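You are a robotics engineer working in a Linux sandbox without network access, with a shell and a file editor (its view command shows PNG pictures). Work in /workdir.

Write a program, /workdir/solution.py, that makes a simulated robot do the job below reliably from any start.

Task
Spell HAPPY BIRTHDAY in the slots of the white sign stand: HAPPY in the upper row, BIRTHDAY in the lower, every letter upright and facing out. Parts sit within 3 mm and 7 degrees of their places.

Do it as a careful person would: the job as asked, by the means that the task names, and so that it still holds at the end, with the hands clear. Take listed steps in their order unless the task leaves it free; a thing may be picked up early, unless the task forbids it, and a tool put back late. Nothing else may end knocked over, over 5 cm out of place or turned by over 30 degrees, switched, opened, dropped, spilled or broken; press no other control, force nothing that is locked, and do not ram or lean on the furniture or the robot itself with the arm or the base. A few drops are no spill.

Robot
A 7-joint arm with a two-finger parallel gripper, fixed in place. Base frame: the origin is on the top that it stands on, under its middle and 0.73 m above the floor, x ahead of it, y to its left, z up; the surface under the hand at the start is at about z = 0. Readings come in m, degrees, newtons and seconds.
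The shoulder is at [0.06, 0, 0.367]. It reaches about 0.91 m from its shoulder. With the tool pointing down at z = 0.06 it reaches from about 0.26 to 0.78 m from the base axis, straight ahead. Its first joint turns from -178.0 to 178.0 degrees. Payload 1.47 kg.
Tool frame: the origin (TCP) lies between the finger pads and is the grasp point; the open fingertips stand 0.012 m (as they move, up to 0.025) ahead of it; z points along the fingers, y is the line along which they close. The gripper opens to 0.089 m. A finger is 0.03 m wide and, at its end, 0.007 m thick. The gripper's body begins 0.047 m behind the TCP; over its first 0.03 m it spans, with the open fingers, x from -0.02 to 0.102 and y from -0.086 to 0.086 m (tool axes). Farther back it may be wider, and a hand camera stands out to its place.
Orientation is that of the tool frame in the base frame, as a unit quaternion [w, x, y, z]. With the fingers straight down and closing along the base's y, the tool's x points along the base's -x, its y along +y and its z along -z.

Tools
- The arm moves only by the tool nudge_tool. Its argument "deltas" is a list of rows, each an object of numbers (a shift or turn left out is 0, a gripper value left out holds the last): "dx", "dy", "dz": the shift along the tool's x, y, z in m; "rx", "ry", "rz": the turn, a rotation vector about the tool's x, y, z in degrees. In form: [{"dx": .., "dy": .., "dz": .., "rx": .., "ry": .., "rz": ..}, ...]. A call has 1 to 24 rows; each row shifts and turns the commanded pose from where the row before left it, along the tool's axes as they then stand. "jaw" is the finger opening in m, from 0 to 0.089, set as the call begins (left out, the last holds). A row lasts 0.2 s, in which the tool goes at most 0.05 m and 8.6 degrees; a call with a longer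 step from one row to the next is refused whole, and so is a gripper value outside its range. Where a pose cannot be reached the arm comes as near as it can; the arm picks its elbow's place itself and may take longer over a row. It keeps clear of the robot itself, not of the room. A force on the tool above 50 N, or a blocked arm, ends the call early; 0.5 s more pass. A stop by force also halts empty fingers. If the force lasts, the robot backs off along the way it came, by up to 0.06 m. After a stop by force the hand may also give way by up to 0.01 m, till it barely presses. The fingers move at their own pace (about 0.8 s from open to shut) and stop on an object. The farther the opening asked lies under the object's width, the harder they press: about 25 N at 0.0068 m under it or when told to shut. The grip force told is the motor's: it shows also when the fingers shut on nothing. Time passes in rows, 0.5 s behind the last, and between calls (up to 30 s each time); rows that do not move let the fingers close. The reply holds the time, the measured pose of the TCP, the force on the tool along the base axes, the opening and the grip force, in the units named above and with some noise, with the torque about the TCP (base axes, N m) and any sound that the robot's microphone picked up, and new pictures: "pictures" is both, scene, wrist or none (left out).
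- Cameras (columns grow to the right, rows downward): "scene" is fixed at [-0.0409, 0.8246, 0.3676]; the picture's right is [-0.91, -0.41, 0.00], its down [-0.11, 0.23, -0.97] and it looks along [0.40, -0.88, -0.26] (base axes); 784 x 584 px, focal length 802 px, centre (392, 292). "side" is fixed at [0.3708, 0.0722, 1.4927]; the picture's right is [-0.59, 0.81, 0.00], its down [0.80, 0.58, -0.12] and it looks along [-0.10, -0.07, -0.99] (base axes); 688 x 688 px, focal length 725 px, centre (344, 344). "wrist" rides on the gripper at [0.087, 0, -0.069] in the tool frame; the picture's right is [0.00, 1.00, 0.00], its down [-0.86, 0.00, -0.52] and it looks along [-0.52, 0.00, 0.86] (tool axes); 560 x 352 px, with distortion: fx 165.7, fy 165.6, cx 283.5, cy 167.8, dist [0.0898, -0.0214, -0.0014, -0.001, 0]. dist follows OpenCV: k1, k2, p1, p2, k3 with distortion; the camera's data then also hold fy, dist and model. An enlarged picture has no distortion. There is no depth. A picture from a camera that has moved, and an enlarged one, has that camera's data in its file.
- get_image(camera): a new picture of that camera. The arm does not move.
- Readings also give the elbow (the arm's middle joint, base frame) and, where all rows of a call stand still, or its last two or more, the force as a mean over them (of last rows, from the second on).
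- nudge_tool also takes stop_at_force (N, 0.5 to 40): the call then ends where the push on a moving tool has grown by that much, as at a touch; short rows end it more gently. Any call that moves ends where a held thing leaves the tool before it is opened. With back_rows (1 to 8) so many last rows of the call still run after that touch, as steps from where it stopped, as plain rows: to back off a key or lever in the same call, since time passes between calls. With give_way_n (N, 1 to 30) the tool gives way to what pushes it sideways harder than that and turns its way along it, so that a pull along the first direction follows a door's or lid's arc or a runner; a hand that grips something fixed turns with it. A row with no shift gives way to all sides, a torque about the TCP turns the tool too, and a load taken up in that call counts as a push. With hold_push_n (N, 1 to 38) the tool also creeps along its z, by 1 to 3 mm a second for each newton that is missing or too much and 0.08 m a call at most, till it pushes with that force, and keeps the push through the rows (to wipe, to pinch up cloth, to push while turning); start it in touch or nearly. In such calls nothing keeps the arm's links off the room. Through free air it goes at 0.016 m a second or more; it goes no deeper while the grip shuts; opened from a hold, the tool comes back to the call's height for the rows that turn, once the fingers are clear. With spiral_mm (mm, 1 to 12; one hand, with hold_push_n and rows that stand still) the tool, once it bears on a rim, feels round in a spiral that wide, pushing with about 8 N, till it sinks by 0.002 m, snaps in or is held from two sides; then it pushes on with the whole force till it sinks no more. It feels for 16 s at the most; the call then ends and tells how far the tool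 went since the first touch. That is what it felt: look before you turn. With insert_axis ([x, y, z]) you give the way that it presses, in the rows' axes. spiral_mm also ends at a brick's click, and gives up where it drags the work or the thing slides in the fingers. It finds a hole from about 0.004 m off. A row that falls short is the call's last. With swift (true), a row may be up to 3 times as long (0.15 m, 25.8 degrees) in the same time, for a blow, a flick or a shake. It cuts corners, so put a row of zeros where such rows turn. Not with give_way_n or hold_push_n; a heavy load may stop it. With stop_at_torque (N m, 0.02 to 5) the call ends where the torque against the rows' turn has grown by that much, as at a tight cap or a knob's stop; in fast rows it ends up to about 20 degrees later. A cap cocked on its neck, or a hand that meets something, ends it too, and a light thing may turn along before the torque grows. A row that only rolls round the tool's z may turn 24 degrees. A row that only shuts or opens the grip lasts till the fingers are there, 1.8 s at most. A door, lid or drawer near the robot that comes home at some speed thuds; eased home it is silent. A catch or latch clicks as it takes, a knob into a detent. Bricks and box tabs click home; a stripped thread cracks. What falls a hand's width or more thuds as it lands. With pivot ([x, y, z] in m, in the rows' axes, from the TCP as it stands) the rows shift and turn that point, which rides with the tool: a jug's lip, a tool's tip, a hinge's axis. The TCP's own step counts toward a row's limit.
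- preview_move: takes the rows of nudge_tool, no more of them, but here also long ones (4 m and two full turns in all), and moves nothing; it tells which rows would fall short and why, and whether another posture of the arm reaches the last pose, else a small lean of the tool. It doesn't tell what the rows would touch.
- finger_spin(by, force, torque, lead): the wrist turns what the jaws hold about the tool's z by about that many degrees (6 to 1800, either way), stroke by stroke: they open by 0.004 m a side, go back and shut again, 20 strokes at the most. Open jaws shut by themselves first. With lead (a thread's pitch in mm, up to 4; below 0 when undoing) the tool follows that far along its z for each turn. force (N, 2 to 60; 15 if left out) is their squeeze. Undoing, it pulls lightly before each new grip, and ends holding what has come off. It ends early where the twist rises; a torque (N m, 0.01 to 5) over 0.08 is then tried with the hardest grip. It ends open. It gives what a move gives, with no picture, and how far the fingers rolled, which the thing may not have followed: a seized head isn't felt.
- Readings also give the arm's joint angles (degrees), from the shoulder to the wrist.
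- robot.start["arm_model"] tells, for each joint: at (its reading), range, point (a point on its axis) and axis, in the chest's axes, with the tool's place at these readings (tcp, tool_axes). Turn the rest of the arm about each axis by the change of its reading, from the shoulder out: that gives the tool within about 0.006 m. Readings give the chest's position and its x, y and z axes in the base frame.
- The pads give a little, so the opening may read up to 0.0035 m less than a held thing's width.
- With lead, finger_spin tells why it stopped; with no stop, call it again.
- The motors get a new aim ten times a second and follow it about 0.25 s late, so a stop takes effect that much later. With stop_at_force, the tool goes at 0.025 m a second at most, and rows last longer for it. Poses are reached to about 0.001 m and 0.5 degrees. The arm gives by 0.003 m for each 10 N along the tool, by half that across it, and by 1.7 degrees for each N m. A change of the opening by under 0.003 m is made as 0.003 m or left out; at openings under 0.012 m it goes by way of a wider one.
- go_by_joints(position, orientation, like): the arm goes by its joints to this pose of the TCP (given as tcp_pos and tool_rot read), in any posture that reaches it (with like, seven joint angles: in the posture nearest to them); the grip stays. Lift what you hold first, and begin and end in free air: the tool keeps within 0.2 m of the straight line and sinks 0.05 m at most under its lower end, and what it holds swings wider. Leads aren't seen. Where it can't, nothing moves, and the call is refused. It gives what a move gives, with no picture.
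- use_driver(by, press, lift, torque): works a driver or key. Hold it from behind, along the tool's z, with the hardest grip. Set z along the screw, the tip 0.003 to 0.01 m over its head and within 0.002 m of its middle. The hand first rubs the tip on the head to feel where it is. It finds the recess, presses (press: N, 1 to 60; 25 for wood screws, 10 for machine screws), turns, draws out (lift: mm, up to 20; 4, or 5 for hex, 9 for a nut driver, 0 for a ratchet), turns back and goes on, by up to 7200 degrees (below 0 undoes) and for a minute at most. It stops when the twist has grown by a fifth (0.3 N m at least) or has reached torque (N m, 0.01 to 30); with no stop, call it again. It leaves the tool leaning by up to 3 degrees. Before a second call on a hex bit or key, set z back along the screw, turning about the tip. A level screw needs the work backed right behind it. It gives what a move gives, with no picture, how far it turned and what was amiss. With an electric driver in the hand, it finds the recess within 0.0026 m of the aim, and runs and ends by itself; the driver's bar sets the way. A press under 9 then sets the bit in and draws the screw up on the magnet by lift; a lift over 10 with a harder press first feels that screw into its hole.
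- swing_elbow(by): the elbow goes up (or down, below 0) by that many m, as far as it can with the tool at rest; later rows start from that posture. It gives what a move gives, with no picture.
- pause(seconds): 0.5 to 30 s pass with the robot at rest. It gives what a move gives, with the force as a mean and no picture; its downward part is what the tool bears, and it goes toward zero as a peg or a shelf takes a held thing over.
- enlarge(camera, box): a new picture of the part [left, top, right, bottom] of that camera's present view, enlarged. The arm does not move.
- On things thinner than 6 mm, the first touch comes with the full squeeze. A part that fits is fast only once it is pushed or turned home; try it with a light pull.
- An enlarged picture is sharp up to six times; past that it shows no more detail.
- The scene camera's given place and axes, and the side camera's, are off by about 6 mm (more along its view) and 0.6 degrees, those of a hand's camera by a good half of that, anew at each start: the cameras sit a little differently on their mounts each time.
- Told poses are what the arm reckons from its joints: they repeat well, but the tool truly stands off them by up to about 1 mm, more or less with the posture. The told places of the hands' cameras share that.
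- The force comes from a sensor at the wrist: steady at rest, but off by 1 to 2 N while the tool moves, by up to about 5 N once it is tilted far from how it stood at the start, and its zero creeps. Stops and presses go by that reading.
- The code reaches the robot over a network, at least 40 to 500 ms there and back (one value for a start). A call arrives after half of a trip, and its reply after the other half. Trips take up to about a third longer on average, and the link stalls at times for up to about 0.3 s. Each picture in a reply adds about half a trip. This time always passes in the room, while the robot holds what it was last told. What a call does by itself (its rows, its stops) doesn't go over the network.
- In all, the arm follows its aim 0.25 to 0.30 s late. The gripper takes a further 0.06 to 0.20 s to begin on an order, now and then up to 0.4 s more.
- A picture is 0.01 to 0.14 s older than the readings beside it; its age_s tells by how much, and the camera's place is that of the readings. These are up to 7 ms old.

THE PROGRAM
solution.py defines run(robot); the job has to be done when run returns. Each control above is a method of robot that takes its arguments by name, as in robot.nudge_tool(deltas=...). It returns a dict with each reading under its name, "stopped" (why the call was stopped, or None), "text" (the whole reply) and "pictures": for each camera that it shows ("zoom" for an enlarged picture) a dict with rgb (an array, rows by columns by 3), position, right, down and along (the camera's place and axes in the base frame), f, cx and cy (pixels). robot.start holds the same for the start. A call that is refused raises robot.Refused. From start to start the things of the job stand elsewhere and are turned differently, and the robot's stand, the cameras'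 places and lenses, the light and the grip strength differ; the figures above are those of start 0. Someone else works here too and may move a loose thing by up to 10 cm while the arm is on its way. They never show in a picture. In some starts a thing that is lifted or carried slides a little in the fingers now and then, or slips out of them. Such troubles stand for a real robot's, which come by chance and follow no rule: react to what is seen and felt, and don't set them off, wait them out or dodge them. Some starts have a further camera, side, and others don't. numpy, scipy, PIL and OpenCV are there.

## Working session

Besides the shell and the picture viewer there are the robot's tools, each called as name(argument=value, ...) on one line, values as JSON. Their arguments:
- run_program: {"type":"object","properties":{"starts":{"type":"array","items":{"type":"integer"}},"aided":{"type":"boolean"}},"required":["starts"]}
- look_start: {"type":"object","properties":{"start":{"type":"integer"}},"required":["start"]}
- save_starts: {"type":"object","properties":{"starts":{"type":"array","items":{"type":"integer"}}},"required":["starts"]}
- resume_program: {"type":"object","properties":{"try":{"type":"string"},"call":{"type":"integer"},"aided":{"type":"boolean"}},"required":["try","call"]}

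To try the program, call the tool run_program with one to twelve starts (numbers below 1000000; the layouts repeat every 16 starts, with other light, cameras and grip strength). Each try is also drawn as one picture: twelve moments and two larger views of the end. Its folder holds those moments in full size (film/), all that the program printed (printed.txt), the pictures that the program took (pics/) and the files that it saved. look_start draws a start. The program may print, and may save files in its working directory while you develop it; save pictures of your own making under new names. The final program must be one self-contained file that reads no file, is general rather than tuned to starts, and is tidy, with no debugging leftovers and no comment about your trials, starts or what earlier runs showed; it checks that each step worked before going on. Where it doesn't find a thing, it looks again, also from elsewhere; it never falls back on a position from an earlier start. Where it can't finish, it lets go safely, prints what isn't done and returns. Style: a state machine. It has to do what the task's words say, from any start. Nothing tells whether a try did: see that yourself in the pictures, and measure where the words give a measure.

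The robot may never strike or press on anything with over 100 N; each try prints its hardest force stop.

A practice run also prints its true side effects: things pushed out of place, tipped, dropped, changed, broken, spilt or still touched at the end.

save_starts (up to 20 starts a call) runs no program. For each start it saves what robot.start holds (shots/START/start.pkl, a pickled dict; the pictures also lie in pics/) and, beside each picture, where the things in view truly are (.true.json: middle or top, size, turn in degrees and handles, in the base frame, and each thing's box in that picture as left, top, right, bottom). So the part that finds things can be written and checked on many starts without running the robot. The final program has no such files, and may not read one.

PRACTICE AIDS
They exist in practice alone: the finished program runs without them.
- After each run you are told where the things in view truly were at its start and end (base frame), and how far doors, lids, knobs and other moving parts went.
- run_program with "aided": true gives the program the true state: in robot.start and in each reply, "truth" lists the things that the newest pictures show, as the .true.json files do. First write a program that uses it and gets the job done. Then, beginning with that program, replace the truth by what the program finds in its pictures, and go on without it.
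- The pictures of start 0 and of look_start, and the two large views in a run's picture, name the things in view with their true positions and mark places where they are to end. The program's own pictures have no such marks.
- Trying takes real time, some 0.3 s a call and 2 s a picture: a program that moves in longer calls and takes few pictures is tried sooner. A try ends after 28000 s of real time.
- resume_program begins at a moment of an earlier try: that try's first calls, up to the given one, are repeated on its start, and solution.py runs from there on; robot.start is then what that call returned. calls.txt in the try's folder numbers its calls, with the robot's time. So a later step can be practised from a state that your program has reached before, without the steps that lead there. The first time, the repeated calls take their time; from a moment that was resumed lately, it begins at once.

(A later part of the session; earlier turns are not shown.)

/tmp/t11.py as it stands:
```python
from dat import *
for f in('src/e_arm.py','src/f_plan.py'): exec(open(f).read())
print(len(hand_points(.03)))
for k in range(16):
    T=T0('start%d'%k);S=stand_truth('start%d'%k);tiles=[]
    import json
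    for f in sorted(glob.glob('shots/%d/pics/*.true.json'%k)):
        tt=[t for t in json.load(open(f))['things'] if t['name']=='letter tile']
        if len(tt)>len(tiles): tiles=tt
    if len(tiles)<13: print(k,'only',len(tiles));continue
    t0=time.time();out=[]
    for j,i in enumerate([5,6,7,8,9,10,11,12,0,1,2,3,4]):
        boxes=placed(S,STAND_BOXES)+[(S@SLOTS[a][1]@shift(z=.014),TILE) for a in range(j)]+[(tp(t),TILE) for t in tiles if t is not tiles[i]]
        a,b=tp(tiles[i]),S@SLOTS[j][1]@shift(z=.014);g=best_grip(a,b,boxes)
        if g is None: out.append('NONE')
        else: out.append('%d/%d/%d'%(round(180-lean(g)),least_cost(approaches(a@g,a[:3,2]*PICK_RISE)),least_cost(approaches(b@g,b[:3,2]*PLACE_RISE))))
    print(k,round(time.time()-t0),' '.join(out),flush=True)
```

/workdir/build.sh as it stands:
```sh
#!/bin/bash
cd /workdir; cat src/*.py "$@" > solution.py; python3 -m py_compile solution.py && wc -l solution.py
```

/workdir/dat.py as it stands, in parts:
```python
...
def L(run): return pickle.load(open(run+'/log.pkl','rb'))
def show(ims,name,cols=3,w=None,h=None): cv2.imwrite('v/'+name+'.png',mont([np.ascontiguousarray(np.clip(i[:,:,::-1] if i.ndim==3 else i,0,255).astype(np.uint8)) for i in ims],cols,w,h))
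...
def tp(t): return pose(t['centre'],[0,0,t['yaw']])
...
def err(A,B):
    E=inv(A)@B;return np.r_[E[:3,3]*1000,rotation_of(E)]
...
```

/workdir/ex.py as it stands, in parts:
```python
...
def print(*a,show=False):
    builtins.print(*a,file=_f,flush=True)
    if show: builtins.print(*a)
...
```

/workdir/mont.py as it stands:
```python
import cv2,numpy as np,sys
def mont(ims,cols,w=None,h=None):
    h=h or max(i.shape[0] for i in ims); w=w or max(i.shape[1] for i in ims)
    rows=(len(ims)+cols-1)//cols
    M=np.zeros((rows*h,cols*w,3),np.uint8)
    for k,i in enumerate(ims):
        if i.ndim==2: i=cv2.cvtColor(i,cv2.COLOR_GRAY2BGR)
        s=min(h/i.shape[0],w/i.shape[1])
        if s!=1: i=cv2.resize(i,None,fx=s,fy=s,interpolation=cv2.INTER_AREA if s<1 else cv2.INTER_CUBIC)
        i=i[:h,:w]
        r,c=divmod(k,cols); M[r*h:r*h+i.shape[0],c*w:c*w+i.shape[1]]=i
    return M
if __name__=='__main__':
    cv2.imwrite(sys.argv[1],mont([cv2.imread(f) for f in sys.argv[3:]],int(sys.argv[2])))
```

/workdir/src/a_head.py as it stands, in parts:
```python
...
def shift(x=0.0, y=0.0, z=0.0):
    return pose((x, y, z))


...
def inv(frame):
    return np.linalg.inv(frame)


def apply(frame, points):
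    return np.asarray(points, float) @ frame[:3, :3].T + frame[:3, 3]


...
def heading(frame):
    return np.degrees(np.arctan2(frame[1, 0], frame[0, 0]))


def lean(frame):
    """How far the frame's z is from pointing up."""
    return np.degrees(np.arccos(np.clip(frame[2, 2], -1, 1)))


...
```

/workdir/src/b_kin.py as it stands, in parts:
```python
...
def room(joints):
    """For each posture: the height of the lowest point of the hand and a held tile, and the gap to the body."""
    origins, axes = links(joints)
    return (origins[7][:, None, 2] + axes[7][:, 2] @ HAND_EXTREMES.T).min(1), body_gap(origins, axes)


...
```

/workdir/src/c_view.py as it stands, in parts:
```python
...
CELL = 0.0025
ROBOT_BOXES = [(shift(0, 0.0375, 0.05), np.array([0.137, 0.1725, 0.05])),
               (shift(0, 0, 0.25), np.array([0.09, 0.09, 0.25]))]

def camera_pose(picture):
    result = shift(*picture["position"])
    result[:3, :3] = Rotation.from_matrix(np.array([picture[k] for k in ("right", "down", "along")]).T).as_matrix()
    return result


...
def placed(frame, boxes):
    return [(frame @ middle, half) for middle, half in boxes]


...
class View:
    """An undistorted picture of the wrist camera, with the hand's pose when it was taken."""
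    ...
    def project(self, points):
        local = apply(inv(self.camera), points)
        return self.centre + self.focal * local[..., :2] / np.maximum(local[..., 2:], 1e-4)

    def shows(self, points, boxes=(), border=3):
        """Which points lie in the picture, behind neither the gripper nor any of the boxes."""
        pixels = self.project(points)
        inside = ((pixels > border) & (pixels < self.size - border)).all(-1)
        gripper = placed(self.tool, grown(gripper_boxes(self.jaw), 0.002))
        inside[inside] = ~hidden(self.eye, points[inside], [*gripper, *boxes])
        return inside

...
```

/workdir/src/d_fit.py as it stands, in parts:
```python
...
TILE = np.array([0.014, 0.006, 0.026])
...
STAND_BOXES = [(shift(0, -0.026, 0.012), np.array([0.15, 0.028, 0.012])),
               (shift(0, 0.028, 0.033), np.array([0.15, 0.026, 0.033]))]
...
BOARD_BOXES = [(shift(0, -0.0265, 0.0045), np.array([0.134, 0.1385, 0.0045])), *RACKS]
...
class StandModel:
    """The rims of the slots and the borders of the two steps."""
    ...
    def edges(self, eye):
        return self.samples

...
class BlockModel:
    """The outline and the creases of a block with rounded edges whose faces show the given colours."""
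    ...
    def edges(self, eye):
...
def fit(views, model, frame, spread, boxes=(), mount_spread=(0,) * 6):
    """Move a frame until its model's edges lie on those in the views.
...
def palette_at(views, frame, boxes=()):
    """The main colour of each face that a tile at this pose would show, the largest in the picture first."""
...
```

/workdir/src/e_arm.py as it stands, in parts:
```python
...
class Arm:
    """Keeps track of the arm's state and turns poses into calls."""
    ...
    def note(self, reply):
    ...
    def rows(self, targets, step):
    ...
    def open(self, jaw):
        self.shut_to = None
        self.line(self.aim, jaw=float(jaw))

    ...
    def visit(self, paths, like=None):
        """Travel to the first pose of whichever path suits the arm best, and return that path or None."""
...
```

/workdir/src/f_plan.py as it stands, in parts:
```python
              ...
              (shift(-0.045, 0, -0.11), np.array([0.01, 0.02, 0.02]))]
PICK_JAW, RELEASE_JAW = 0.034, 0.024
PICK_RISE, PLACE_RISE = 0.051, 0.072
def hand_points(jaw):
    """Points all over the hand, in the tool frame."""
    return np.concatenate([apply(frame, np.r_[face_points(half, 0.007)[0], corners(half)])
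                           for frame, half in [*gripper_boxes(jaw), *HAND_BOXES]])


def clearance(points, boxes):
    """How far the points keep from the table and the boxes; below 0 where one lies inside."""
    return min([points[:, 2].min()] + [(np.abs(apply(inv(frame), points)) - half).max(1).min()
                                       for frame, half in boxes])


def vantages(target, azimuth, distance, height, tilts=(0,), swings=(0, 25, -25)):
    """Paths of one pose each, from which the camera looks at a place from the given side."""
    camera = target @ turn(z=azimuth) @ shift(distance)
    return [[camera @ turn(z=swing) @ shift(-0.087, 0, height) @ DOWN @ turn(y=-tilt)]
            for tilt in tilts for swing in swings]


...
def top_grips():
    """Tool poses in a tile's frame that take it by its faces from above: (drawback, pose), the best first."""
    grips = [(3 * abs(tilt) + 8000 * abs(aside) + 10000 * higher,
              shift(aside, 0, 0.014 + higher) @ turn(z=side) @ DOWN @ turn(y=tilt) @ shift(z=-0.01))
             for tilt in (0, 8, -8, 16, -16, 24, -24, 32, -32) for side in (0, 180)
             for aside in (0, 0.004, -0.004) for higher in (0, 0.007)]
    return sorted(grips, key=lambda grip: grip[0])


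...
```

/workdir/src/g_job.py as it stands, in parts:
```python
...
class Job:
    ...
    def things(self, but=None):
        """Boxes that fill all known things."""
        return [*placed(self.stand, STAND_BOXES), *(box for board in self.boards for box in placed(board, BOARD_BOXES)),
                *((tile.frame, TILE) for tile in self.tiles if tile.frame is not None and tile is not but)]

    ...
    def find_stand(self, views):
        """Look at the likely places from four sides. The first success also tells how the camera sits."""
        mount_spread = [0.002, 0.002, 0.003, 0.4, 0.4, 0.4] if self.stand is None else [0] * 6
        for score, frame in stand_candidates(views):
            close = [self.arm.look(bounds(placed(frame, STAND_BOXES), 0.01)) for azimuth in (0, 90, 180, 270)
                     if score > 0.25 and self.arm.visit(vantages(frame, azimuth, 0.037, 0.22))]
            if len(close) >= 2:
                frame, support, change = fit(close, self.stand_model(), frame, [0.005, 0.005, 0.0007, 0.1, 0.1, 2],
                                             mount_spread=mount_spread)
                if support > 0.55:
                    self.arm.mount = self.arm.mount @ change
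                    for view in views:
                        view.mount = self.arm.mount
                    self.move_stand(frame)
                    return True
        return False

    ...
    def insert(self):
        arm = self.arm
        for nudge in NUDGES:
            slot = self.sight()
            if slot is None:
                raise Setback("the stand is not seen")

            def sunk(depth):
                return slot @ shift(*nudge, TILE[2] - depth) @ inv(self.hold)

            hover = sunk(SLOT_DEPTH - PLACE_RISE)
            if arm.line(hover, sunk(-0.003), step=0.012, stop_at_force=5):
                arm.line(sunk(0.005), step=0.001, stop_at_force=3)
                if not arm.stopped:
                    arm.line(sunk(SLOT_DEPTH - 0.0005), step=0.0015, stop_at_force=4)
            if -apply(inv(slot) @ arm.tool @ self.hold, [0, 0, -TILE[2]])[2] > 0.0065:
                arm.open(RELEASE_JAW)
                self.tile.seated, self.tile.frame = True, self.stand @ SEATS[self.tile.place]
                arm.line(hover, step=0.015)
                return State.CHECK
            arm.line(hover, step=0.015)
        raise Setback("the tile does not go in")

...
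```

```bash
cd /workdir && head -28 runs/015_start8/log.txt | cut -c1-170; echo ...; grep -n "INSERT 6" runs/015_start8/log.txt; sed -n '/INSERT 5/,$p' runs/015_start8/log.txt | head -50 | cut -c1-230
```

```text
0 t None SURVEY None [  34.    0.    7.  123.   -0.   57. -139.]
    fit 7 sign 4 sup 0.99 moved [ 1.9 -6.   0.9 -0.1  0.1 -0.7] vs truth [-0.9 -0.2  0.9 -0.1  0.1 -0.7] 0
18 t 31.0 TAKE_STOCK None [  53.  -14.   -0.  151.   -0.   43. -124.]
    fit 11 letter 4 sup 0.75 moved [-4.4  4.  -0.1  2.6 -0.6 -1. ] vs truth [-2.2  3.9 -0.1  2.5 -0.7 -2. ] 0
    fit 11 letter 4 sup 0.70 moved [-5.   2.3 -0.2 -0.  -0.2 -0.4] vs truth [-2.9  1.  -0.2 -0.  -0.2 -1.4] 0
    fit 11 letter 4 sup 0.68 moved [-2.6 -0.3  0.1 -4.7  1.7 -0.5] vs truth [-0.5 -2.8  0.1 -4.7  1.8 -1.5] 0
    fit 11 letter 4 sup 0.73 moved [-3.3 -0.7  0.5 -3.6  2.   1.2] vs truth [-0.2 -3.3  0.5 -3.6  2.1  0.2] 0
    fit 11 letter 4 sup 0.68 moved [-2.7  4.4 -0.3  2.4  1.1 -1.3] vs truth [ 1.4  4.2 -0.3  2.4  1.  -2.3] 0
    fit 11 letter 4 sup 0.73 moved [-3.3  9.5 -5.6  0.1  0.6 -1.7] vs truth [ 0.9  8.2 -5.6  0.1  0.6 -2.7] 0
    fit 11 letter 4 sup 0.64 moved [-2.  -0.3 -0.1 -5.1  1.1 -1. ] vs truth [ 2.  -2.9 -0.1 -5.1  1.2 -2. ] 0
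    fit 11 letter 4 sup 0.72 moved [-2.5 -1.1  1.2 -0.2  0.   0.7] vs truth [ 1.4 -3.7  1.2 -0.2  0.  -0.3] 0
    fit 11 letter 4 sup 0.71 moved [-2.1  1.  -0.8  1.9  1.   0.8] vs truth [ 1.2  4.6 -0.7  2.   1.  -1.7] 0
    fit 11 letter 4 sup 0.53 moved [-3.6  1.3  0.   3.3 -0.9  0.5] vs truth [-0.5  2.2  0.1  3.3 -1.  -2. ] 0
    fit 11 letter 4 sup 0.63 moved [-1.1 -0.8 -0.2 -5.   1.1  0.5] vs truth [ 2.  -2.8 -0.1 -5.   1.2 -2.1] 0
    fit 11 letter 4 sup 0.72 moved [-1.6  0.1  1.1 -0.1  0.1  2.1] vs truth [ 1.4 -3.7  1.2 -0.1  0.1 -0.5] 0
    fit 15 letter 4 sup 0.54 moved [ 3.4  7.1  0.4  4.4 -0.1  0.2] vs truth [-0.1  3.6  0.4  4.4 -0.1 -0.8] 0
    fit 15 letter 4 sup 0.70 moved [ 1.9  5.1  0.8  0.1 -0.7  0.6] vs truth [-1.5  0.6  0.8  0.1 -0.7 -0.4] 0
    fit 15 letter 4 sup 0.80 moved [ 3.9 -3.6 -5.3 -1.7 -0.4  0.1] vs truth [  0.3 -10.1  -5.3  -1.7  -0.4  -0.9] 0
    fit 15 letter 4 sup 0.70 moved [ 3.   4.1  1.2 -2.9 -1.2 -0.1] vs truth [-0.6 -3.4  1.2 -2.9 -1.2 -1.1] 0
    fit 15 letter 4 sup 0.64 moved [4.3 6.9 0.6 4.9 1.7 0.1] vs truth [ 2.8  4.4  0.6  4.9  1.6 -0.9] 0
    fit 15 letter 4 sup 0.61 moved [ 1.4  5.9  0.6  1.8 -1.7  1. ] vs truth [-0.1  1.4  0.6  1.8 -1.7 -0. ] 0
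    fit 15 letter 4 sup 0.57 moved [ 4.8  4.3  0.4 -2.3  0.9 -0.3] vs truth [ 3.3 -2.2  0.4 -2.3  0.9 -1.3] 0
    fit 15 letter 4 sup 0.79 moved [ 3.8  3.  -1.  -3.5 -3.5  1.9] vs truth [ 2.2 -4.5 -1.  -3.5 -3.4  0.9] 0
    fit 15 letter 4 sup 0.70 moved [ 1.2  1.9  2.  -4.1 -1.6  2.1] vs truth [-0.3 -4.   1.1 -4.1 -1.5  0. ] 0
    fit 15 letter 4 sup 0.68 moved [-0.7  3.5 -1.   2.3  0.6  2.7] vs truth [ 2.1  6.1 -1.9  2.3  0.5  0.6] 0
    fit 15 letter 4 sup 0.68 moved [-0.3 -3.4 -5.2 -3.2 -1.4  1.9] vs truth [ 2.1 -7.2 -6.2 -3.2 -1.3 -0.2] 0
34 t 68.4 SURVEY None [ 74.  36.   1.  89. -19.  52. -93.]
    fit 24 sign 4 sup 0.99 moved [ 6.5  4.3  1.   0.2  0.1 -0.7] vs truth [-0.8 -0.1  1.   0.2  0.1 -0.7] 0
...
143:214 t 409.6 INSERT 6 [ 64. -18.  -4. 172.  -9.  33. -19.]
197 t 376.8 INSERT 5 [ 58. -16.   5. 172.   3.  24. 154.]
    fit 70 letter 1 sup 1.00 moved [ 0.1  1.1  1.1  0.1  1.  -0. ] vs truth [-1.9  1.2 -0.   0.2  1.2  0.1] 2
    fit 71 sign 1 sup 1.00 moved [-0.   0.9  0.8 -0.1  0.   0.1] vs truth [-0.1  2.2  0.8 -0.1  0.  -0.7] 0
    201 nudge_tool None [0.1809, 0.2254, 0.0691] F [0.2, 0.0, 0.3] T [-0.01, 0.04, 0.01] 0.012
    202 nudge_tool None [0.1807, 0.2257, 0.0626] F [0.2, 0.1, 0.2] T [-0.01, 0.04, 0.01] 0.012
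204 t 387.4 CHECK 5 [ 59. -16.   3. 172.   2.  25. 154.]
    fit 72 letter 1 sup 1.00 moved [-0.7  0.3  0.8  0.1  1.4 -0.8] vs truth [-1.4  1.2  0.8  0.1  1.4 -1.5] 0
206 t 389.0 CHOOSE 5 [ 59. -31.   4. 170.   3.  41. 154.]
206 t 389.0 PICK 6 [ 59. -31.   4. 170.   3.  41. 154.]
    fit 73 letter 1 sup 0.98 moved [ 3.2  3.3  0.5  3.7 -0.8 -0.2] vs truth [ 1.1 -0.7  0.4  0.1 -1.4 -1.4] 0
212 t 405.8 CARRY 6 [ -4. -28. -21. 167. -28.  44. -90.]
214 t 409.6 INSERT 6 [ 64. -18.  -4. 172.  -9.  33. -19.]
    fit 74 letter 1 sup 1.00 moved [-0.1 -1.1 -0.1 -0.   1.2 -0. ] vs truth [ 0.3 -1.4  0.7  0.1  1.2  0.2] 2
    fit 75 sign 1 sup 1.00 moved [ 0.8 -1.4  0.5  0.2 -0.  -0.1] vs truth [ 0.7  0.8  0.5  0.2 -0.  -0.8] 0
    218 nudge_tool None [0.179, 0.1911, 0.0721] F [0.2, 0.1, -0.1] T [-0.02, 0.03, 0.0] 0.012
    219 nudge_tool None [0.179, 0.1911, 0.0721] F [0.0, 0.1, 0.2] T [-0.01, 0.01, 0.0] 0.012
    fit 76 letter 1 sup 1.00 moved [ 0.  -0.1 -0.   0.3  0.1 -0.2] vs truth [-0.  -0.9  0.9  0.3  0.1  0.1] 0
    fit 77 sign 1 sup 1.00 moved [-0.6  0.1  1.3  0.1  0.1  0.1] vs truth [ 0.1  0.9  1.3  0.1  0.1 -0.7] 0
    224 nudge_tool stopped in row 8: the force on the tool changed by as much as was asked; the commanded pose now lies on the row's line, as far along as the tool got [0.1793, 0.1905, 0.0735] F [-0.1, 0.1, 0.6] T [-0.01, 0.02, 0.
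    fit 78 letter 1 sup 1.00 moved [-0.1 -0.1  0.   0.1 -0.  -0.1] vs truth [-0.2 -0.7  0.8  0.4 -0.1 -0.2] 0
    fit 79 sign 1 sup 1.00 moved [ 0.6  0.1  1.   0.2 -0.  -0.1] vs truth [ 0.7  1.   1.   0.2 -0.  -0.8] 0
    229 nudge_tool stopped in row 6: the force on the tool changed by as much as was asked; the commanded pose now lies on the row's line, as far along as the tool got [0.1802, 0.1913, 0.074] F [-0.3, 0.3, 0.5] T [0.01, 0.0, 0.02]
    fit 80 letter 1 sup 1.00 moved [ 0.  -0.  -0.   0.1  0.   0. ] vs truth [ 0.5 -1.4  0.5  0.1 -0.  -0.5] 0
    fit 81 sign 1 sup 1.00 moved [-0.1 -0.4  1.   0.1  0.   0.1] vs truth [ 0.6  0.6  1.   0.1  0.  -0.7] 0
    234 nudge_tool stopped in row 8: the force on the tool changed by as much as was asked; the commanded pose now lies on the row's line, as far along as the tool got [0.18, 0.1904, 0.0736] F [-0.3, 0.4, 0.6] T [-0.04, 0.0, 0.01]
    fit 82 letter 1 sup 1.00 moved [-0.  -0.   0.  -0.1 -0.  -0.1] vs truth [-0.1 -1.8  0.7 -0.3 -0.1 -0.7] 1
    fit 83 sign 1 sup 1.00 moved [-0.8  0.2  0.7  0.1  0.1 -0. ] vs truth [-0.2  0.8  0.7  0.1  0.1 -0.8] 0
    239 nudge_tool stopped in row 7: the force on the tool changed by as much as was asked; the commanded pose now lies on the row's line, as far along as the tool got [0.1789, 0.1918, 0.0735] F [0.1, 0.1, 0.4] T [-0.03, 0.01, 0.0
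    fit 84 letter 1 sup 1.00 moved [-0.  0.  0.  0. -0. -0.] vs truth [ 0.1 -0.8  0.6  0.2  0.1 -0.8] 0
    fit 85 sign 1 sup 1.00 moved [0.7 0.1 1.3 0.2 0.1 0. ] vs truth [ 0.4  0.9  1.3  0.2  0.1 -0.7] 0
    244 nudge_tool stopped in row 8: the force on the tool changed by as much as was asked; the commanded pose now lies on the row's line, as far along as the tool got [0.1796, 0.1905, 0.0731] F [-0.9, 1.3, -0.4] T [0.02, 0.07, 0.
    fit 86 letter 1 sup 1.00 moved [ 0.  -0.  -0.   0.2  0.  -0. ] vs truth [ 0.3 -1.7  1.   0.4  0.1 -0.8] 0
    fit 87 sign 1 sup 1.00 moved [ 0.1  0.2  1.   0.2  0.1 -0. ] vs truth [ 0.5  1.2  1.   0.2  0.1 -0.8] 0
    249 nudge_tool stopped in row 6: the force on the tool changed by as much as was asked; the commanded pose now lies on the row's line, as far along as the tool got [0.1794, 0.1883, 0.0747] F [-0.1, 0.1, 0.7] T [-0.01, 0.02, 0.
    fit 88 letter 1 sup 1.00 moved [ 0.  -0.   0.  -0.  -0.  -0.1] vs truth [ 0.1 -1.   0.7 -0.1 -0.1 -0.9] 1
    fit 89 sign 1 sup 1.00 moved [-0.2  0.2  0.9  0.2 -0.  -0. ] vs truth [ 0.4  1.4  0.9  0.2 -0.  -0.8] 0
    254 nudge_tool stopped in row 7: the force on the tool changed by as much as was asked; the commanded pose now lies on the row's line, as far along as the tool got [0.1808, 0.1922, 0.074] F [0.1, 0.2, 0.5] T [-0.02, 0.05, 0.0]
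    fit 90 letter 1 sup 1.00 moved [ 0.1  0.  -0.  -0.   0.1 -0. ] vs truth [ 0.1 -1.4  0.6 -0.2  0.1 -0.9] 1
    fit 91 sign 1 sup 1.00 moved [ 0.2 -1.   0.4  0.1  0.  -0. ] vs truth [ 0.6  0.3  0.4  0.1  0.  -0.8] 0
    259 nudge_tool stopped in row 7: the force on the tool changed by as much as was asked; the commanded pose now lies on the row's line, as far along as the tool got [0.1799, 0.1906, 0.0732] F [0.0, 0.2, 0.0] T [0.0, 0.05, 0.01]
    fit 92 letter 1 sup 1.00 moved [-0.  0.  0.  0. -0. -0.] vs truth [-0.4 -1.6  0.6  0.3 -0.2 -0.9] 0
    fit 93 sign 1 sup 1.00 moved [-0.4  0.8  1.1  0.1  0.  -0. ] vs truth [ 0.2  1.1  1.1  0.1  0.  -0.8] 0
    264 nudge_tool None [0.1784, 0.1908, 0.0718] F [0.1, 0.4, 0.0] T [-0.05, -0.01, 0.01] 0.012
    265 nudge_tool None [0.1784, 0.1908, 0.0718] F [0.5, 0.1, 0.3] T [-0.02, 0.02, 0.0] 0.012
    fit 94 letter 1 sup 1.00 moved [ 0.  0. -0. -0. -0. -0.] vs truth [ 0.2 -1.8  0.6 -0.   0.2 -0.9] 1
    fit 95 sign 1 sup 1.00 moved [ 0.3 -0.3  1.3  0.2  0.1  0.1] vs truth [ 0.5  0.8  1.3  0.2  0.1 -0.7] 0
    270 nudge_tool stopped in row 7: the force on the tool changed by as much as was asked; the commanded pose now lies on the row's line, as far along as the tool got [0.1787, 0.19, 0.0737] F [0.6, 0.5, 0.4] T [0.0, 0.02, 0.01] 0
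    fit 96 letter 1 sup 1.00 moved [-0.1 -0.   0.1  0.1 -0.   0. ] vs truth [-0.3 -1.4  0.9  0.3 -0.1 -0.9] 0
    fit 97 sign 1 sup 1.00 moved [-0.1 -0.   1.4  0.2  0.1 -0. ] vs truth [ 0.4  0.8  1.4  0.2  0.1 -0.8] 0
    275 nudge_tool stopped in row 7: the force on the tool changed by as much as was asked; the commanded pose now lies on the row's line, as far along as the tool got [0.1803, 0.1912, 0.0738] F [-0.3, 0.1, 0.7] T [0.0, 0.04, 0.01
```

```bash
cd /workdir && sed -n '217,221p' runs/015_start8/calls.txt | cut -c1-600; cat >> dat.py <<'EOF'
for _f in sorted(glob.glob('src/[e-z]*.py')): exec(compile(open(_f).read(),_f,'exec'))
def W(r,mount=None):
    p=dict(r['pic']);p['rgb']=cv2.imdecode(p['rgb'],1);return View(p,r['tool'],r['mount'] if mount is None else mount,r['jaw'])
EOF
python3 - <<'EOF'
from dat import *
log=L('runs/015_start8');m0=log[0]['mount'];print(err(m0,log[9]['mount']),err(log[9]['mount'],log[30]['mount']))
ims=[W(r).image for r in log[:4]]
for r in log[8:12]:
    v=W(r);im=v.image
    for t in r['truth']:
        if 'letter' in t['name']:
            s=BlockModel([]).edges(apply(inv(tp(t)),v.eye))
            for u in v.project(apply(tp(t),s[:,0])): cv2.circle(im,(int(u[0]),int(u[1])),1,(255,0,255),-1)
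    ims.append(im)
show(ims,'a',2)
EOF
```

```text
217 413.4 s nudge_tool
218 415.7 s nudge_tool
219 417.8 s nudge_tool
220 419.5 s nudge_tool
221 419.6 s enlarge
[-4.31  0.71  0.51 -0.25 -0.3   0.53] [ 0.  0. -0. -0. -0.  0.]
```

View /workdir/v/a.png

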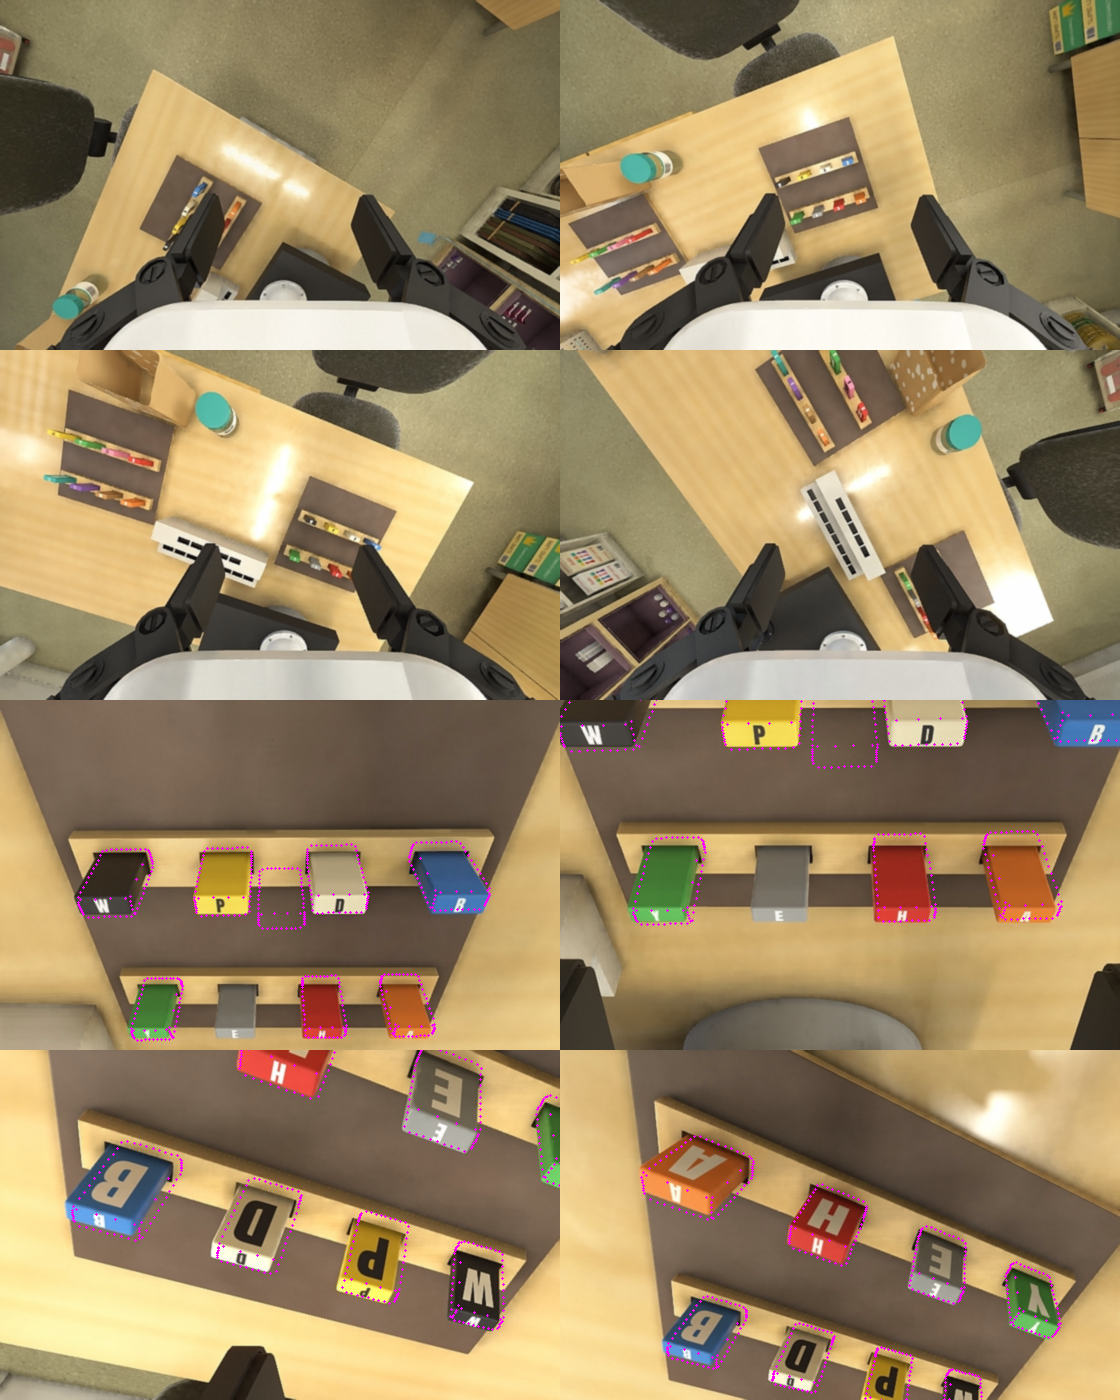

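```bash
cd /workdir && cat > /tmp/t14.py <<'EOF'
from dat import *
for run in('runs/015_start8','runs/015_start13'):
    log=L(run);m=log[9]['mount'];m0=log[0]['mount'];S=log[9]['stand'];print(run,err(m0,m))
    for i,r in enumerate(log[:30]):
        if r['tag']=='survey' and r['pic']['f']>200:
            v=W(r,m);F,sp,_=fit([v],StandModel(),S,[.003,.003,.003,.5,.5,1]);print(i,'stand',err(S,F),round(sp,2),'told cam',err(r['tool']@m0,camera_pose(r['pic'])),r['tool'][:3,3],round(heading(r['tool'])))
        if r['tag']=='take_stock':
            v=W(r,m);E=[]
            for t in r['truth']:
                if t['name']=='letter tile' and v.shows(tp(t)[None,:3,3],border=30).all():
                    bx=[(tp(t)@shift(z=-.026),np.array([.1,.016,.01]))];pal=palette_at([v],tp(t),bx)[:3]
                    if pal: F,sp,_=fit([v],BlockModel(pal),tp(t),[.004,.004,.0001,.1,.1,.1],bx);E.append(F[:3,3]-t['centre'])
            print(i,'tiles',np.median(E,0)*1000,len(E),'told cam',err(r['tool']@m0,camera_pose(r['pic'])),v.eye,round(heading(r['tool'])),round(180-lean(r['tool'])))
EOF
python3 - < /tmp/t14.py
```

```text
runs/015_start8 [-4.31  0.71  0.51 -0.25 -0.3   0.53]
4 stand [-0.27 -0.15  0.79 -0.07  0.1   0.02] 0.99 told cam [-0.23  1.02  0.53  0.03 -0.04  0.07] [0.22 0.33 0.22] -93
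5 stand [-0.17  0.26  0.71  0.1  -0.04  0.  ] 0.99 told cam [-0.82  0.79  0.28 -0.15  0.03  0.07] [0.17 0.28 0.22] -3
6 stand [0.35 0.2  0.93 0.11 0.04 0.05] 0.99 told cam [-0.89 -0.23 -0.1  -0.1  -0.05  0.08] [0.22 0.23 0.22] 87
7 stand [ 0.09 -0.15  1.   -0.21  0.15 -0.02] 0.99 told cam [ 0.19  0.08  0.21 -0.12 -0.    0.04] [0.27 0.28 0.22] 177
8 tiles [-0.6   1.18  0.  ] 6 told cam [-1.4   0.34  0.05 -0.17 -0.01 -0.01] [ 0.54 -0.04  0.24] -2 15
9 tiles [-0.6   2.14 -0.  ] 3 told cam [-1.8   0.42 -0.01 -0.15  0.04 -0.05] [ 0.54 -0.04  0.24] -2 15
10 tiles [-1.19 -3.02  0.  ] 3 told cam [ 0.33  0.49 -0.25  0.05 -0.02  0.06] [ 0.17 -0.04  0.24] -157 15
11 tiles [-1.34 -0.92 -0.01] 5 told cam [ 0.29  0.62 -0.25  0.05 -0.02  0.06] [ 0.17 -0.04  0.24] -157 15
12 tiles [-0.21  2.37 -0.  ] 4 told cam [-1.13  0.23  0.48 -0.21 -0.07 -0.03] [0.52 0.6  0.27] 0 0
13 tiles [0.86 3.71 0.  ] 3 told cam [-1.13  0.23  0.48 -0.23 -0.09 -0.04] [0.52 0.6  0.27] 0 0
14 tiles [ 1.44 -1.65  0.01] 4 told cam [ 0.29 -0.01  0.17 -0.03 -0.09  0.07] [0.16 0.59 0.24] -180 15
15 tiles [ 1.47 -0.81  0.  ] 7 told cam [ 0.29  0.06  0.24 -0.02 -0.12  0.09] [0.16 0.59 0.24] -180 15
21 stand [-0.02 -0.05  0.82 -0.02  0.09 -0.05] 0.99 told cam [-0.14  0.96  0.22  0.    0.   -0.02] [0.21 0.33 0.22] -93
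22 stand [ 0.26  0.01  1.01  0.17 -0.07 -0.01] 0.99 told cam [-1.    0.37  0.39 -0.19  0.01  0.07] [0.16 0.28 0.22] -3
23 stand [ 0.25 -0.15  0.62  0.16  0.05 -0.01] 0.99 told cam [-0.72  0.18 -0.39 -0.06 -0.02  0.04] [0.21 0.23 0.22] 87
24 stand [ 0.12  0.09  0.65 -0.2   0.15 -0.05] 0.99 told cam [-0.03 -0.1  -0.25 -0.08 -0.    0.  ] [0.26 0.28 0.22] 177
25 tiles [-0.54  0.07 -0.  ] 4 told cam [-1.39  0.35  0.2  -0.11  0.06 -0.04] [0.53 0.03 0.24] 18 15
26 tiles [-1.38  2.16 -0.  ] 4 told cam [-1.61  0.45  0.16 -0.1   0.08 -0.07] [0.53 0.03 0.24] 18 15
27 tiles [ 0.21 -3.19 -0.  ] 3 told cam [ 0.55  0.58 -0.27  0.02 -0.04 -0.01] [ 0.18 -0.09  0.24] -162 15
28 tiles [-0.87 -0.94 -0.01] 5 told cam [ 0.36  0.9  -0.23  0.02 -0.06 -0.04] [ 0.18 -0.09  0.24] -162 15
29 tiles [0.12 2.68 0.  ] 6 told cam [-1.19 -0.06  0.61 -0.19 -0.09 -0.04] [0.5  0.66 0.27] 45 0
runs/015_start13 [-0.42  0.74  5.8  -0.28  0.2  -0.54]
4 stand [-0.23 -0.24  0.15 -0.15  0.13  0.07] 0.99 told cam [ 1.64  0.69  0.28 -0.03 -0.06 -0.  ] [ 0.24 -0.08  0.22] -87
5 stand [-0.11  0.04  0.57  0.05 -0.1   0.01] 0.99 told cam [ 0.28  1.49  0.95 -0.03 -0.06 -0.04] [ 0.21 -0.16  0.22] 28
6 stand [ 0.02  0.29  0.42  0.21 -0.1   0.08] 1.0 told cam [-0.17  1.19  0.63  0.08 -0.13  0.01] [ 0.25 -0.17  0.22] 93
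7 stand [ 0.17 -0.08  0.55 -0.13  0.08 -0.04] 1.0 told cam [ 0.34  0.06  0.05  0.03  0.08 -0.01] [ 0.29 -0.12  0.22] -177
8 tiles [ 0.16 -0.48 -0.  ] 6 told cam [ 1.11  1.41  1.16 -0.03 -0.11 -0.04] [ 0.45 -0.43  0.24] 0 15
9 tiles [-0.03 -1.09 -0.01] 3 told cam [ 1.21  1.34  1.23 -0.02 -0.13 -0.03] [ 0.45 -0.43  0.24] 0 15
10 tiles [0.77 1.13 0.02] 3 told cam [ 0.12 -0.11 -0.01  0.01  0.08 -0.04] [ 0.09 -0.43  0.24] 180 15
11 tiles [ 0.79  0.76 -0.  ] 6 told cam [ 0.02 -0.11 -0.01  0.02  0.1  -0.07] [ 0.09 -0.43  0.24] 180 15
12 tiles [-0.62 -0.9   0.  ] 7 told cam [ 0.92  1.31  1.05 -0.04 -0.12 -0.14] [0.48 0.2  0.24] 2 15
13 tiles [-0.73 -1.8   0.01] 3 told cam [ 0.92  1.31  1.05 -0.04 -0.12 -0.13] [0.48 0.2  0.24] 2 15
14 tiles [ 0.12  0.98 -0.  ] 5 told cam [ 0.73  0.06 -0.32  0.   -0.02  0.05] [0.12 0.18 0.24] -153 15
15 tiles [ 0.9   0.13 -0.01] 5 told cam [ 0.73  0.06 -0.32  0.02 -0.05  0.11] [0.12 0.18 0.24] -153 15
21 stand [-0.05 -0.06  0.49 -0.05  0.12  0.04] 0.99 told cam [ 1.34  0.1  -0.06 -0.04 -0.03  0.  ] [ 0.28 -0.08  0.22] -112
22 stand [ 0.24  0.18  0.56  0.12 -0.14 -0.01] 0.99 told cam [ 0.31  1.12  0.99 -0.07 -0.1  -0.11] [ 0.2  -0.17  0.22] 28
23 stand [ 0.21  0.92  0.34  0.26  0.02 -0.06] 1.0 told cam [-1.17  0.4   0.13 -0.   -0.04 -0.11] [ 0.25 -0.18  0.22] 93
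24 stand [-0.21  0.03  0.63 -0.09  0.14  0.02] 1.0 told cam [ 0.4  -0.2   0.12  0.03  0.   -0.  ] [ 0.29 -0.13  0.22] -177
25 tiles [ 0.1  -0.73  0.  ] 6 told cam [ 0.5   1.07  0.9  -0.11 -0.14 -0.01] [0.46 0.27 0.24] 22 15
26 tiles [ 0.4  -1.78  0.01] 4 told cam [ 0.72  1.13  0.82 -0.1  -0.19  0.03] [0.46 0.27 0.24] 22 15
27 tiles [-0.95  1.11  0.01] 5 told cam [ 0.53  0.4  -0.12 -0.04 -0.03  0.07] [0.13 0.13 0.24] -158 15
28 tiles [-0.98 -0.2  -0.  ] 5 told cam [ 0.68  0.73 -0.21 -0.04  0.01  0.07] [0.13 0.13 0.24] -158 15
29 tiles [ 0.09 -0.36  0.  ] 4 told cam [ 0.23  1.16  1.03 -0.05 -0.07 -0.06] [ 0.44 -0.37  0.24] 20 15
```

```bash
cd /workdir && cat > dev/p1.py <<'EOF'

def run(robot):
    np.set_printoptions(suppress=True,precision=4,linewidth=200)
    arm=Arm(robot);print(arm.joints,arm.tool[:3,3],room(arm.joints[None]))
    r=robot.preview_move(deltas=arm.rows([shift(z=-0.016)@arm.tool],0.004));print({k:v for k,v in r.items() if k!='pictures'})
    r=robot.nudge_tool(deltas=arm.rows([shift(z=-0.008)@arm.tool],0.001),stop_at_force=3);print(r['text'])
    arm.note(r);print(room(arm.joints[None]))
    r=robot.get_image(camera='scene')
EOF
./build.sh dev/p1.py; grep -h "INSERT\|CHECK" runs/015_start13/log.txt | cut -c1-90
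```

```text
1195 solution.py
76 t 165.4 INSERT 0 [ 29.  -6.  -7. 165. 160. -25. 127.]
83 t 175.8 CHECK 0 [ 37.  -5. -12. 164. 157. -26. 132.]
97 t 208.1 INSERT 1 [ 22.  -6. -12. 165. 156. -24. -61.]
109 t 225.9 CHECK 1 [ 19.  -7.  -7. 166. 156. -24. -60.]
123 t 257.1 INSERT 2 [ 18.  -7. -20. 164. 153. -23. -70.]
130 t 267.3 CHECK 2 [ 19.  -7. -28. 162. 160. -25. -84.]
147 t 303.8 INSERT 3 [  51.   20. -101.  160. -139.  -31.   -1.]
174 t 342.9 CHECK 3 [  58.   18. -106.  160. -143.  -28.    6.]
187 t 370.5 INSERT 4 [-50. -22.   6. 175.  14.  33.  30.]
199 t 387.7 CHECK 4 [-48. -23.   3. 176.  11.  32.  33.]
209 t 405.6 INSERT 5 [-47. -20.  -2. 176.  -2.  25.  40.]
226 t 430.0 CHECK 5 [-38. -19. -14. 173.  -6.  28.  40.]
257 t 490.5 INSERT 7 [-55.  -8.  -2. 164.  -0.  23.  30.]
274 t 515.2 CHECK 7 [-51.  -7.  -7. 162.   1.  28.  28.]
284 t 531.8 INSERT 8 [-19. -36.  -1. 175.  10.  44.  60.]
291 t 541.9 CHECK 8 [-19. -36.   1. 175.  10.  44.  61.]
301 t 559.3 INSERT 9 [-18. -35.  -5. 175.  -5.  40.  68.]
318 t 584.2 CHECK 9 [-19. -34.  -4. 175.  -3.  40.  67.]
328 t 600.9 INSERT 10 [-23. -30.  -8. 172.  -7.  38.  62.]
345 t 625.6 CHECK 10 [-24. -29.  -9. 171.  -5.  39.  59.]
355 t 639.9 INSERT 11 [-36. -24.   0. 168.   0.  36.  51.]
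372 t 664.7 CHECK 11 [-35. -22.  -3. 166.   2.  38.  48.]
382 t 679.6 INSERT 12 [-41. -18.  -0. 164.  -0.  35.  46.]
389 t 690.0 CHECK 12 [-40. -17.  -2. 162.   1.  37.  43.]
```

resume_program(try="runs/015_start8", call=217)

```text
start 8: the program crashed; ended at 413 s after 0 calls; force stops 0; side effects: sign tile11 is still touched; picture: runs/016_start8/film.png
truly, at the start (base frame, m): sign stand middle [0.214, 0.275, 0.033], turned -93.0 degrees; letter tile middle [0.295, -0.068, 0.035], turned -91.0 degrees; letter tile middle [0.29, 0.506, 0.035], turned -89.0 degrees; letter tile middle [0.395, 0.694, 0.035], turned 91.0 degrees; letter tile middle [0.406, -0.008, 0.035], turned -91.0 degrees; letter tile middle [0.298, 0.056, 0.035], turned -91.0 degrees; letter tile middle [0.404, -0.132, 0.035], turned -91.0 degrees; letter tile middle [0.286, 0.63, 0.035], turned -89.0 degrees; letter tile middle [0.398, 0.57, 0.035], turned -89.0 degrees; letter tile middle [0.285, 0.692, 0.035], turned 91.0 degrees; letter tile middle [0.399, 0.508, 0.035], turned -89.0 degrees; letter tile middle [0.405, -0.07, 0.035], turned -91.0 degrees; letter tile middle [0.294, -0.13, 0.035], turned -91.0 degrees; letter tile middle [0.396, 0.632, 0.035], turned -89.0 degrees; favour jar lid middle [0.565, 0.35, 0.081], turned 90.0 degrees; favour jar middle [0.565, 0.35, 0.043], turned 90.0 degrees
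truly, at the end (base frame, m): sign stand middle [0.214, 0.275, 0.033], turned -93.0 degrees; letter tile middle [0.182, 0.259, 0.038], turned -94.0 degrees; letter tile middle [0.29, 0.506, 0.035], turned -89.0 degrees; letter tile middle [0.395, 0.694, 0.035], turned 91.0 degrees; letter tile middle [0.406, -0.008, 0.035], turned -91.0 degrees; letter tile middle [0.298, 0.056, 0.035], turned -91.0 degrees; letter tile middle [0.189, 0.399, 0.038], turned -93.0 degrees; letter tile middle [0.187, 0.364, 0.038], turned -93.0 degrees; letter tile middle [0.186, 0.329, 0.038], turned -93.0 degrees; letter tile middle [0.184, 0.294, 0.038], turned -94.0 degrees; letter tile middle [0.4, 0.508, 0.035], turned -89.0 degrees; letter tile middle [0.181, 0.224, 0.038], turned -93.0 degrees; letter tile middle [0.179, 0.19, 0.053], turned -94.0 degrees; letter tile middle [0.397, 0.632, 0.035], turned -89.0 degrees; spare letter middle [0.296, -0.006, 0.035], turned -91.0 degrees; spare letter middle [0.408, 0.053, 0.035], turned -91.0 degrees
Traceback (most recent call last):
  File "solution.py", line 1191, in run
    arm=Arm(robot);print(arm.joints,arm.tool[:3,3],room(arm.joints[None]))
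  File "solution.py", line 753, in __init__
    self.lens = robot.start["pictures"]["wrist"]
                ~~~~~~~~~~~~~~~~~~~~~~~^^^^^^^^^
KeyError: 'wrist'
```

```bash
cd /workdir && sed -i 's/    arm=Arm(robot);print/    robot.start["pictures"]=robot.get_image(camera="wrist")["pictures"];arm=Arm(robot);print/' dev/p1.py && ./build.sh dev/p1.py
```

```text
1195 solution.py
```

resume_program(try="runs/015_start8", call=217)

```text
start 8: the program ran to its end; ended at 416 s after 4 calls; force stops 0; side effects: sign tile11 is still touched; picture: runs/017_start8/film.png
truly, at the start (base frame, m): sign stand middle [0.214, 0.275, 0.033], turned -93.0 degrees; letter tile middle [0.295, -0.068, 0.035], turned -91.0 degrees; letter tile middle [0.29, 0.506, 0.035], turned -89.0 degrees; letter tile middle [0.395, 0.694, 0.035], turned 91.0 degrees; letter tile middle [0.406, -0.008, 0.035], turned -91.0 degrees; letter tile middle [0.298, 0.056, 0.035], turned -91.0 degrees; letter tile middle [0.404, -0.132, 0.035], turned -91.0 degrees; letter tile middle [0.286, 0.63, 0.035], turned -89.0 degrees; letter tile middle [0.398, 0.57, 0.035], turned -89.0 degrees; letter tile middle [0.285, 0.692, 0.035], turned 91.0 degrees; letter tile middle [0.399, 0.508, 0.035], turned -89.0 degrees; letter tile middle [0.405, -0.07, 0.035], turned -91.0 degrees; letter tile middle [0.294, -0.13, 0.035], turned -91.0 degrees; letter tile middle [0.396, 0.632, 0.035], turned -89.0 degrees; favour jar lid middle [0.565, 0.35, 0.081], turned 90.0 degrees; favour jar middle [0.565, 0.35, 0.043], turned 90.0 degrees
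truly, at the end (base frame, m): sign stand middle [0.214, 0.275, 0.033], turned -93.0 degrees; letter tile middle [0.182, 0.259, 0.038], turned -94.0 degrees; letter tile middle [0.29, 0.506, 0.035], turned -89.0 degrees; letter tile middle [0.395, 0.694, 0.035], turned 91.0 degrees; letter tile middle [0.406, -0.008, 0.035], turned -91.0 degrees; letter tile middle [0.298, 0.056, 0.035], turned -91.0 degrees; letter tile middle [0.189, 0.399, 0.038], turned -93.0 degrees; letter tile middle [0.187, 0.364, 0.038], turned -93.0 degrees; letter tile middle [0.186, 0.329, 0.038], turned -93.0 degrees; letter tile middle [0.184, 0.294, 0.038], turned -94.0 degrees; letter tile middle [0.4, 0.508, 0.035], turned -89.0 degrees; letter tile middle [0.181, 0.224, 0.038], turned -93.0 degrees; letter tile middle [0.179, 0.189, 0.047], turned -94.0 degrees; letter tile middle [0.397, 0.632, 0.035], turned -89.0 degrees; spare letter middle [0.296, -0.006, 0.035], turned -91.0 degrees; spare letter middle [0.408, 0.053, 0.035], turned -91.0 degrees
[ 61.6   1.   -3.4 170.  -14.5  17.7 -13.9] [0.1795 0.1915 0.0778] (array([0.0229]), array([0.0765]))
{'stopped': None, 'text': "would fall short: row 3, 4 (row 3: the arm would meet the robot's body; short by 0.004 m and 0.0 degrees; no clear posture reaches the last pose from here; it does with the tool turned by [1.0, 15.0, -2.0] degrees about the base axes)", 'would fall short': "row 3, 4 (row 3: the arm would meet the robot's body; short by 0.004 m and 0.0 degrees; no clear posture reaches the last pose from here; it does with the tool turned by [1.0, 15.0, -2.0] degrees about the base axes)"}
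time_s: 416.1
tcp_pos: [0.1791, 0.1912, 0.072]
tool_rot: [0.055, 0.727, 0.682, -0.058]
ft_force: [0.2, 0.3, 0.1]
torque: [-0.04, 0.04, 0.0]
grip_width: 0.012
grip_force: 23.8
joint angles: [61.5, 2.8, -3.6, 169.8, -15.6, 16.1, -12.9]
elbow: [0.0951, 0.0569, 0.657]
joints allow a turn about the tool's z of: [0.0, -150.0]
chest position: [0.0001, 0.0001, 0.367]
chest axes: [[1.0, 0.0, 0.0], [0.0, 1.0, 0.0], [0.0, 0.0, 1.0]]
(array([0.0174]), array([0.0754]))
```

```bash
cd /workdir && python3 - <<'EOF'
s=open('src/c_view.py').read()
s=s.replace('''ROBOT_BOXES = [(shift(0, 0.0375, 0.05), np.array([0.137, 0.1725, 0.05])),
               (shift(0, 0, 0.25), np.array([0.09, 0.09, 0.25]))]''','''ROBOT_BOXES = [(shift(0, 0.0375, 0.05), np.array([0.137, 0.1725, 0.05])),
               (shift(0, 0, 0.25), np.array([0.07, 0.07, 0.25]))]''')
open('src/c_view.py','w').write(s)
s=open('src/f_plan.py').read()
s=s.replace("for higher in (0, 0.007)]","for higher in (0, 0.007, 0.013)]").replace("0.034, 0.024","0.034, 0.021")
open('src/f_plan.py','w').write(s)
s=open('src/g_job.py').read()
s=s.replace('''        return [*placed(self.stand, STAND_BOXES), *(box for board in self.boards for box in placed(board, BOARD_BOXES)),
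''','''        return [*ROBOT_BOXES, *placed(self.stand, STAND_BOXES),
                *(box for board in self.boards for box in placed(board, BOARD_BOXES)),
''')
s=s.replace("if score > 0.25 and self.arm.visit(vantages(frame, azimuth, 0.037, 0.22))]","""if score > 0.25 and self.arm.visit([*vantages(frame, azimuth, 0.15, 0.21, (8,), (0, 30, -30)),
                                                         *vantages(frame, azimuth, 0.06, 0.21)])]""").replace("[0.005, 0.005, 0.0007, 0.1, 0.1, 2]","[0.005, 0.005, 0, 0, 0, 2]")
s=s.replace('''            if -apply(inv(slot) @ arm.tool @ self.hold, [0, 0, -TILE[2]])[2] > 0.0065:''','''            depth = -apply(inv(slot) @ arm.tool @ self.hold, [0, 0, -TILE[2]])[2]
            if depth > (0.0065 if arm.stopped else 0.003):''')
open('src/g_job.py','w').write(s)
EOF
python3 - <<'EOF'
from dat import *
T=shift(.1791,.1912,.072);T[:3,:3]=Rotation.from_quat([.727,.682,-.058,.055]).as_matrix()
print([round(1000*clearance(apply(shift(z=z)@T,hand_points(j)),ROBOT_BOXES),1) for j in(.012,.021) for z in(0,.004,.008)])
log=L('runs/015_start8')
for r in log:
    if r['tag']=='check':
        T=shift(z=-.072)@r['tool'];print(r['place'],T[:3,3],[round(1000*clearance(apply(T,hand_points(j)),ROBOT_BOXES),1) for j in(.012,.024)])
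EOF
sed -i 's/boxes=placed(S,STAND_BOXES)+/boxes=ROBOT_BOXES+placed(S,STAND_BOXES)+/; s/for k in range(16)/for k in (2,4,5,8,10,11,13,14)/; s/out.append(.%d\/%d\/%d.%(round(180-lean(g)),/out.append("%d^%d\/%d\/%d"%(round(180-lean(g)),round(1000*(g@shift(z=.01))[2,3]-14),/' /tmp/t11.py; python3 - < /tmp/t11.py
```

```text
[np.float64(-3.9), np.float64(-0.6), np.float64(2.9), np.float64(-3.6), np.float64(-0.7), np.float64(2.9)]
0 [0.19 0.4  0.06] [np.float64(38.0), np.float64(38.3)]
1 [0.19 0.36 0.06] [np.float64(38.2), np.float64(38.6)]
2 [0.19 0.33 0.06] [np.float64(24.0), np.float64(24.0)]
3 [0.18 0.29 0.06] [np.float64(22.2), np.float64(22.2)]
4 [0.18 0.26 0.07] [np.float64(12.7), np.float64(12.7)]
5 [0.18 0.22 0.06] [np.float64(2.5), np.float64(2.5)]
2400
2 15 8^0/5/84 0^0/7/90 8^0/17/16 0^0/6/13 0^0/5/7 0^0/3/6 0^0/3/5 0^0/5/5 0^0/3/82 8^0/51/8 0^0/4/8 0^0/3/6 0^0/4/5
4 17 8^0/7/66 8^13/13/60 NONE 16^0/13/39 8^0/20/19 0^0/3/29 0^0/3/7 0^0/5/6 8^0/4/40 8^0/51/23 0^0/5/26 0^0/3/7 0^0/4/6
5 4 0^0/5/7 0^0/6/5 0^0/3/5 0^0/8/6 0^0/3/6 0^0/5/7 8^13/36/12 NONE 0^0/12/4 0^0/3/4 16^0/7/9 0^0/5/6 0^0/8/6
8 5 0^0/5/21 0^0/4/14 0^0/2/8 8^0/9/9 0^0/3/7 8^0/17/24 NONE NONE 0^0/12/4 0^0/3/5 16^0/7/20 0^0/5/6 0^0/12/7
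10 5 32^7/16/41 0^0/9/6 0^0/5/6 0^0/8/5 0^0/5/4 8^0/53/11 0^0/3/4 0^0/5/3 0^0/2/7 0^0/7/6 0^0/5/5 0^0/3/4 0^0/3/4
11 5 0^0/5/4 0^0/6/5 0^0/3/5 0^0/8/6 0^0/3/7 16^0/20/19 NONE NONE 0^0/8/4 0^0/3/5 16^0/7/8 0^0/5/6 0^0/8/7
13 19 8^0/4/57 8^0/12/56 8^0/13/55 0^0/5/84 8^0/23/26 0^0/3/26 0^0/3/8 0^0/5/7 8^0/4/44 8^0/51/18 0^0/4/18 0^0/3/7 0^0/5/6
14 7 8^0/6/18 0^0/14/6 0^0/6/6 0^0/7/5 0^0/6/5 0^0/3/5 0^0/2/5 0^0/5/4 0^0/3/8 0^0/68/7 0^0/5/6 0^0/3/6 0^0/3/5
```

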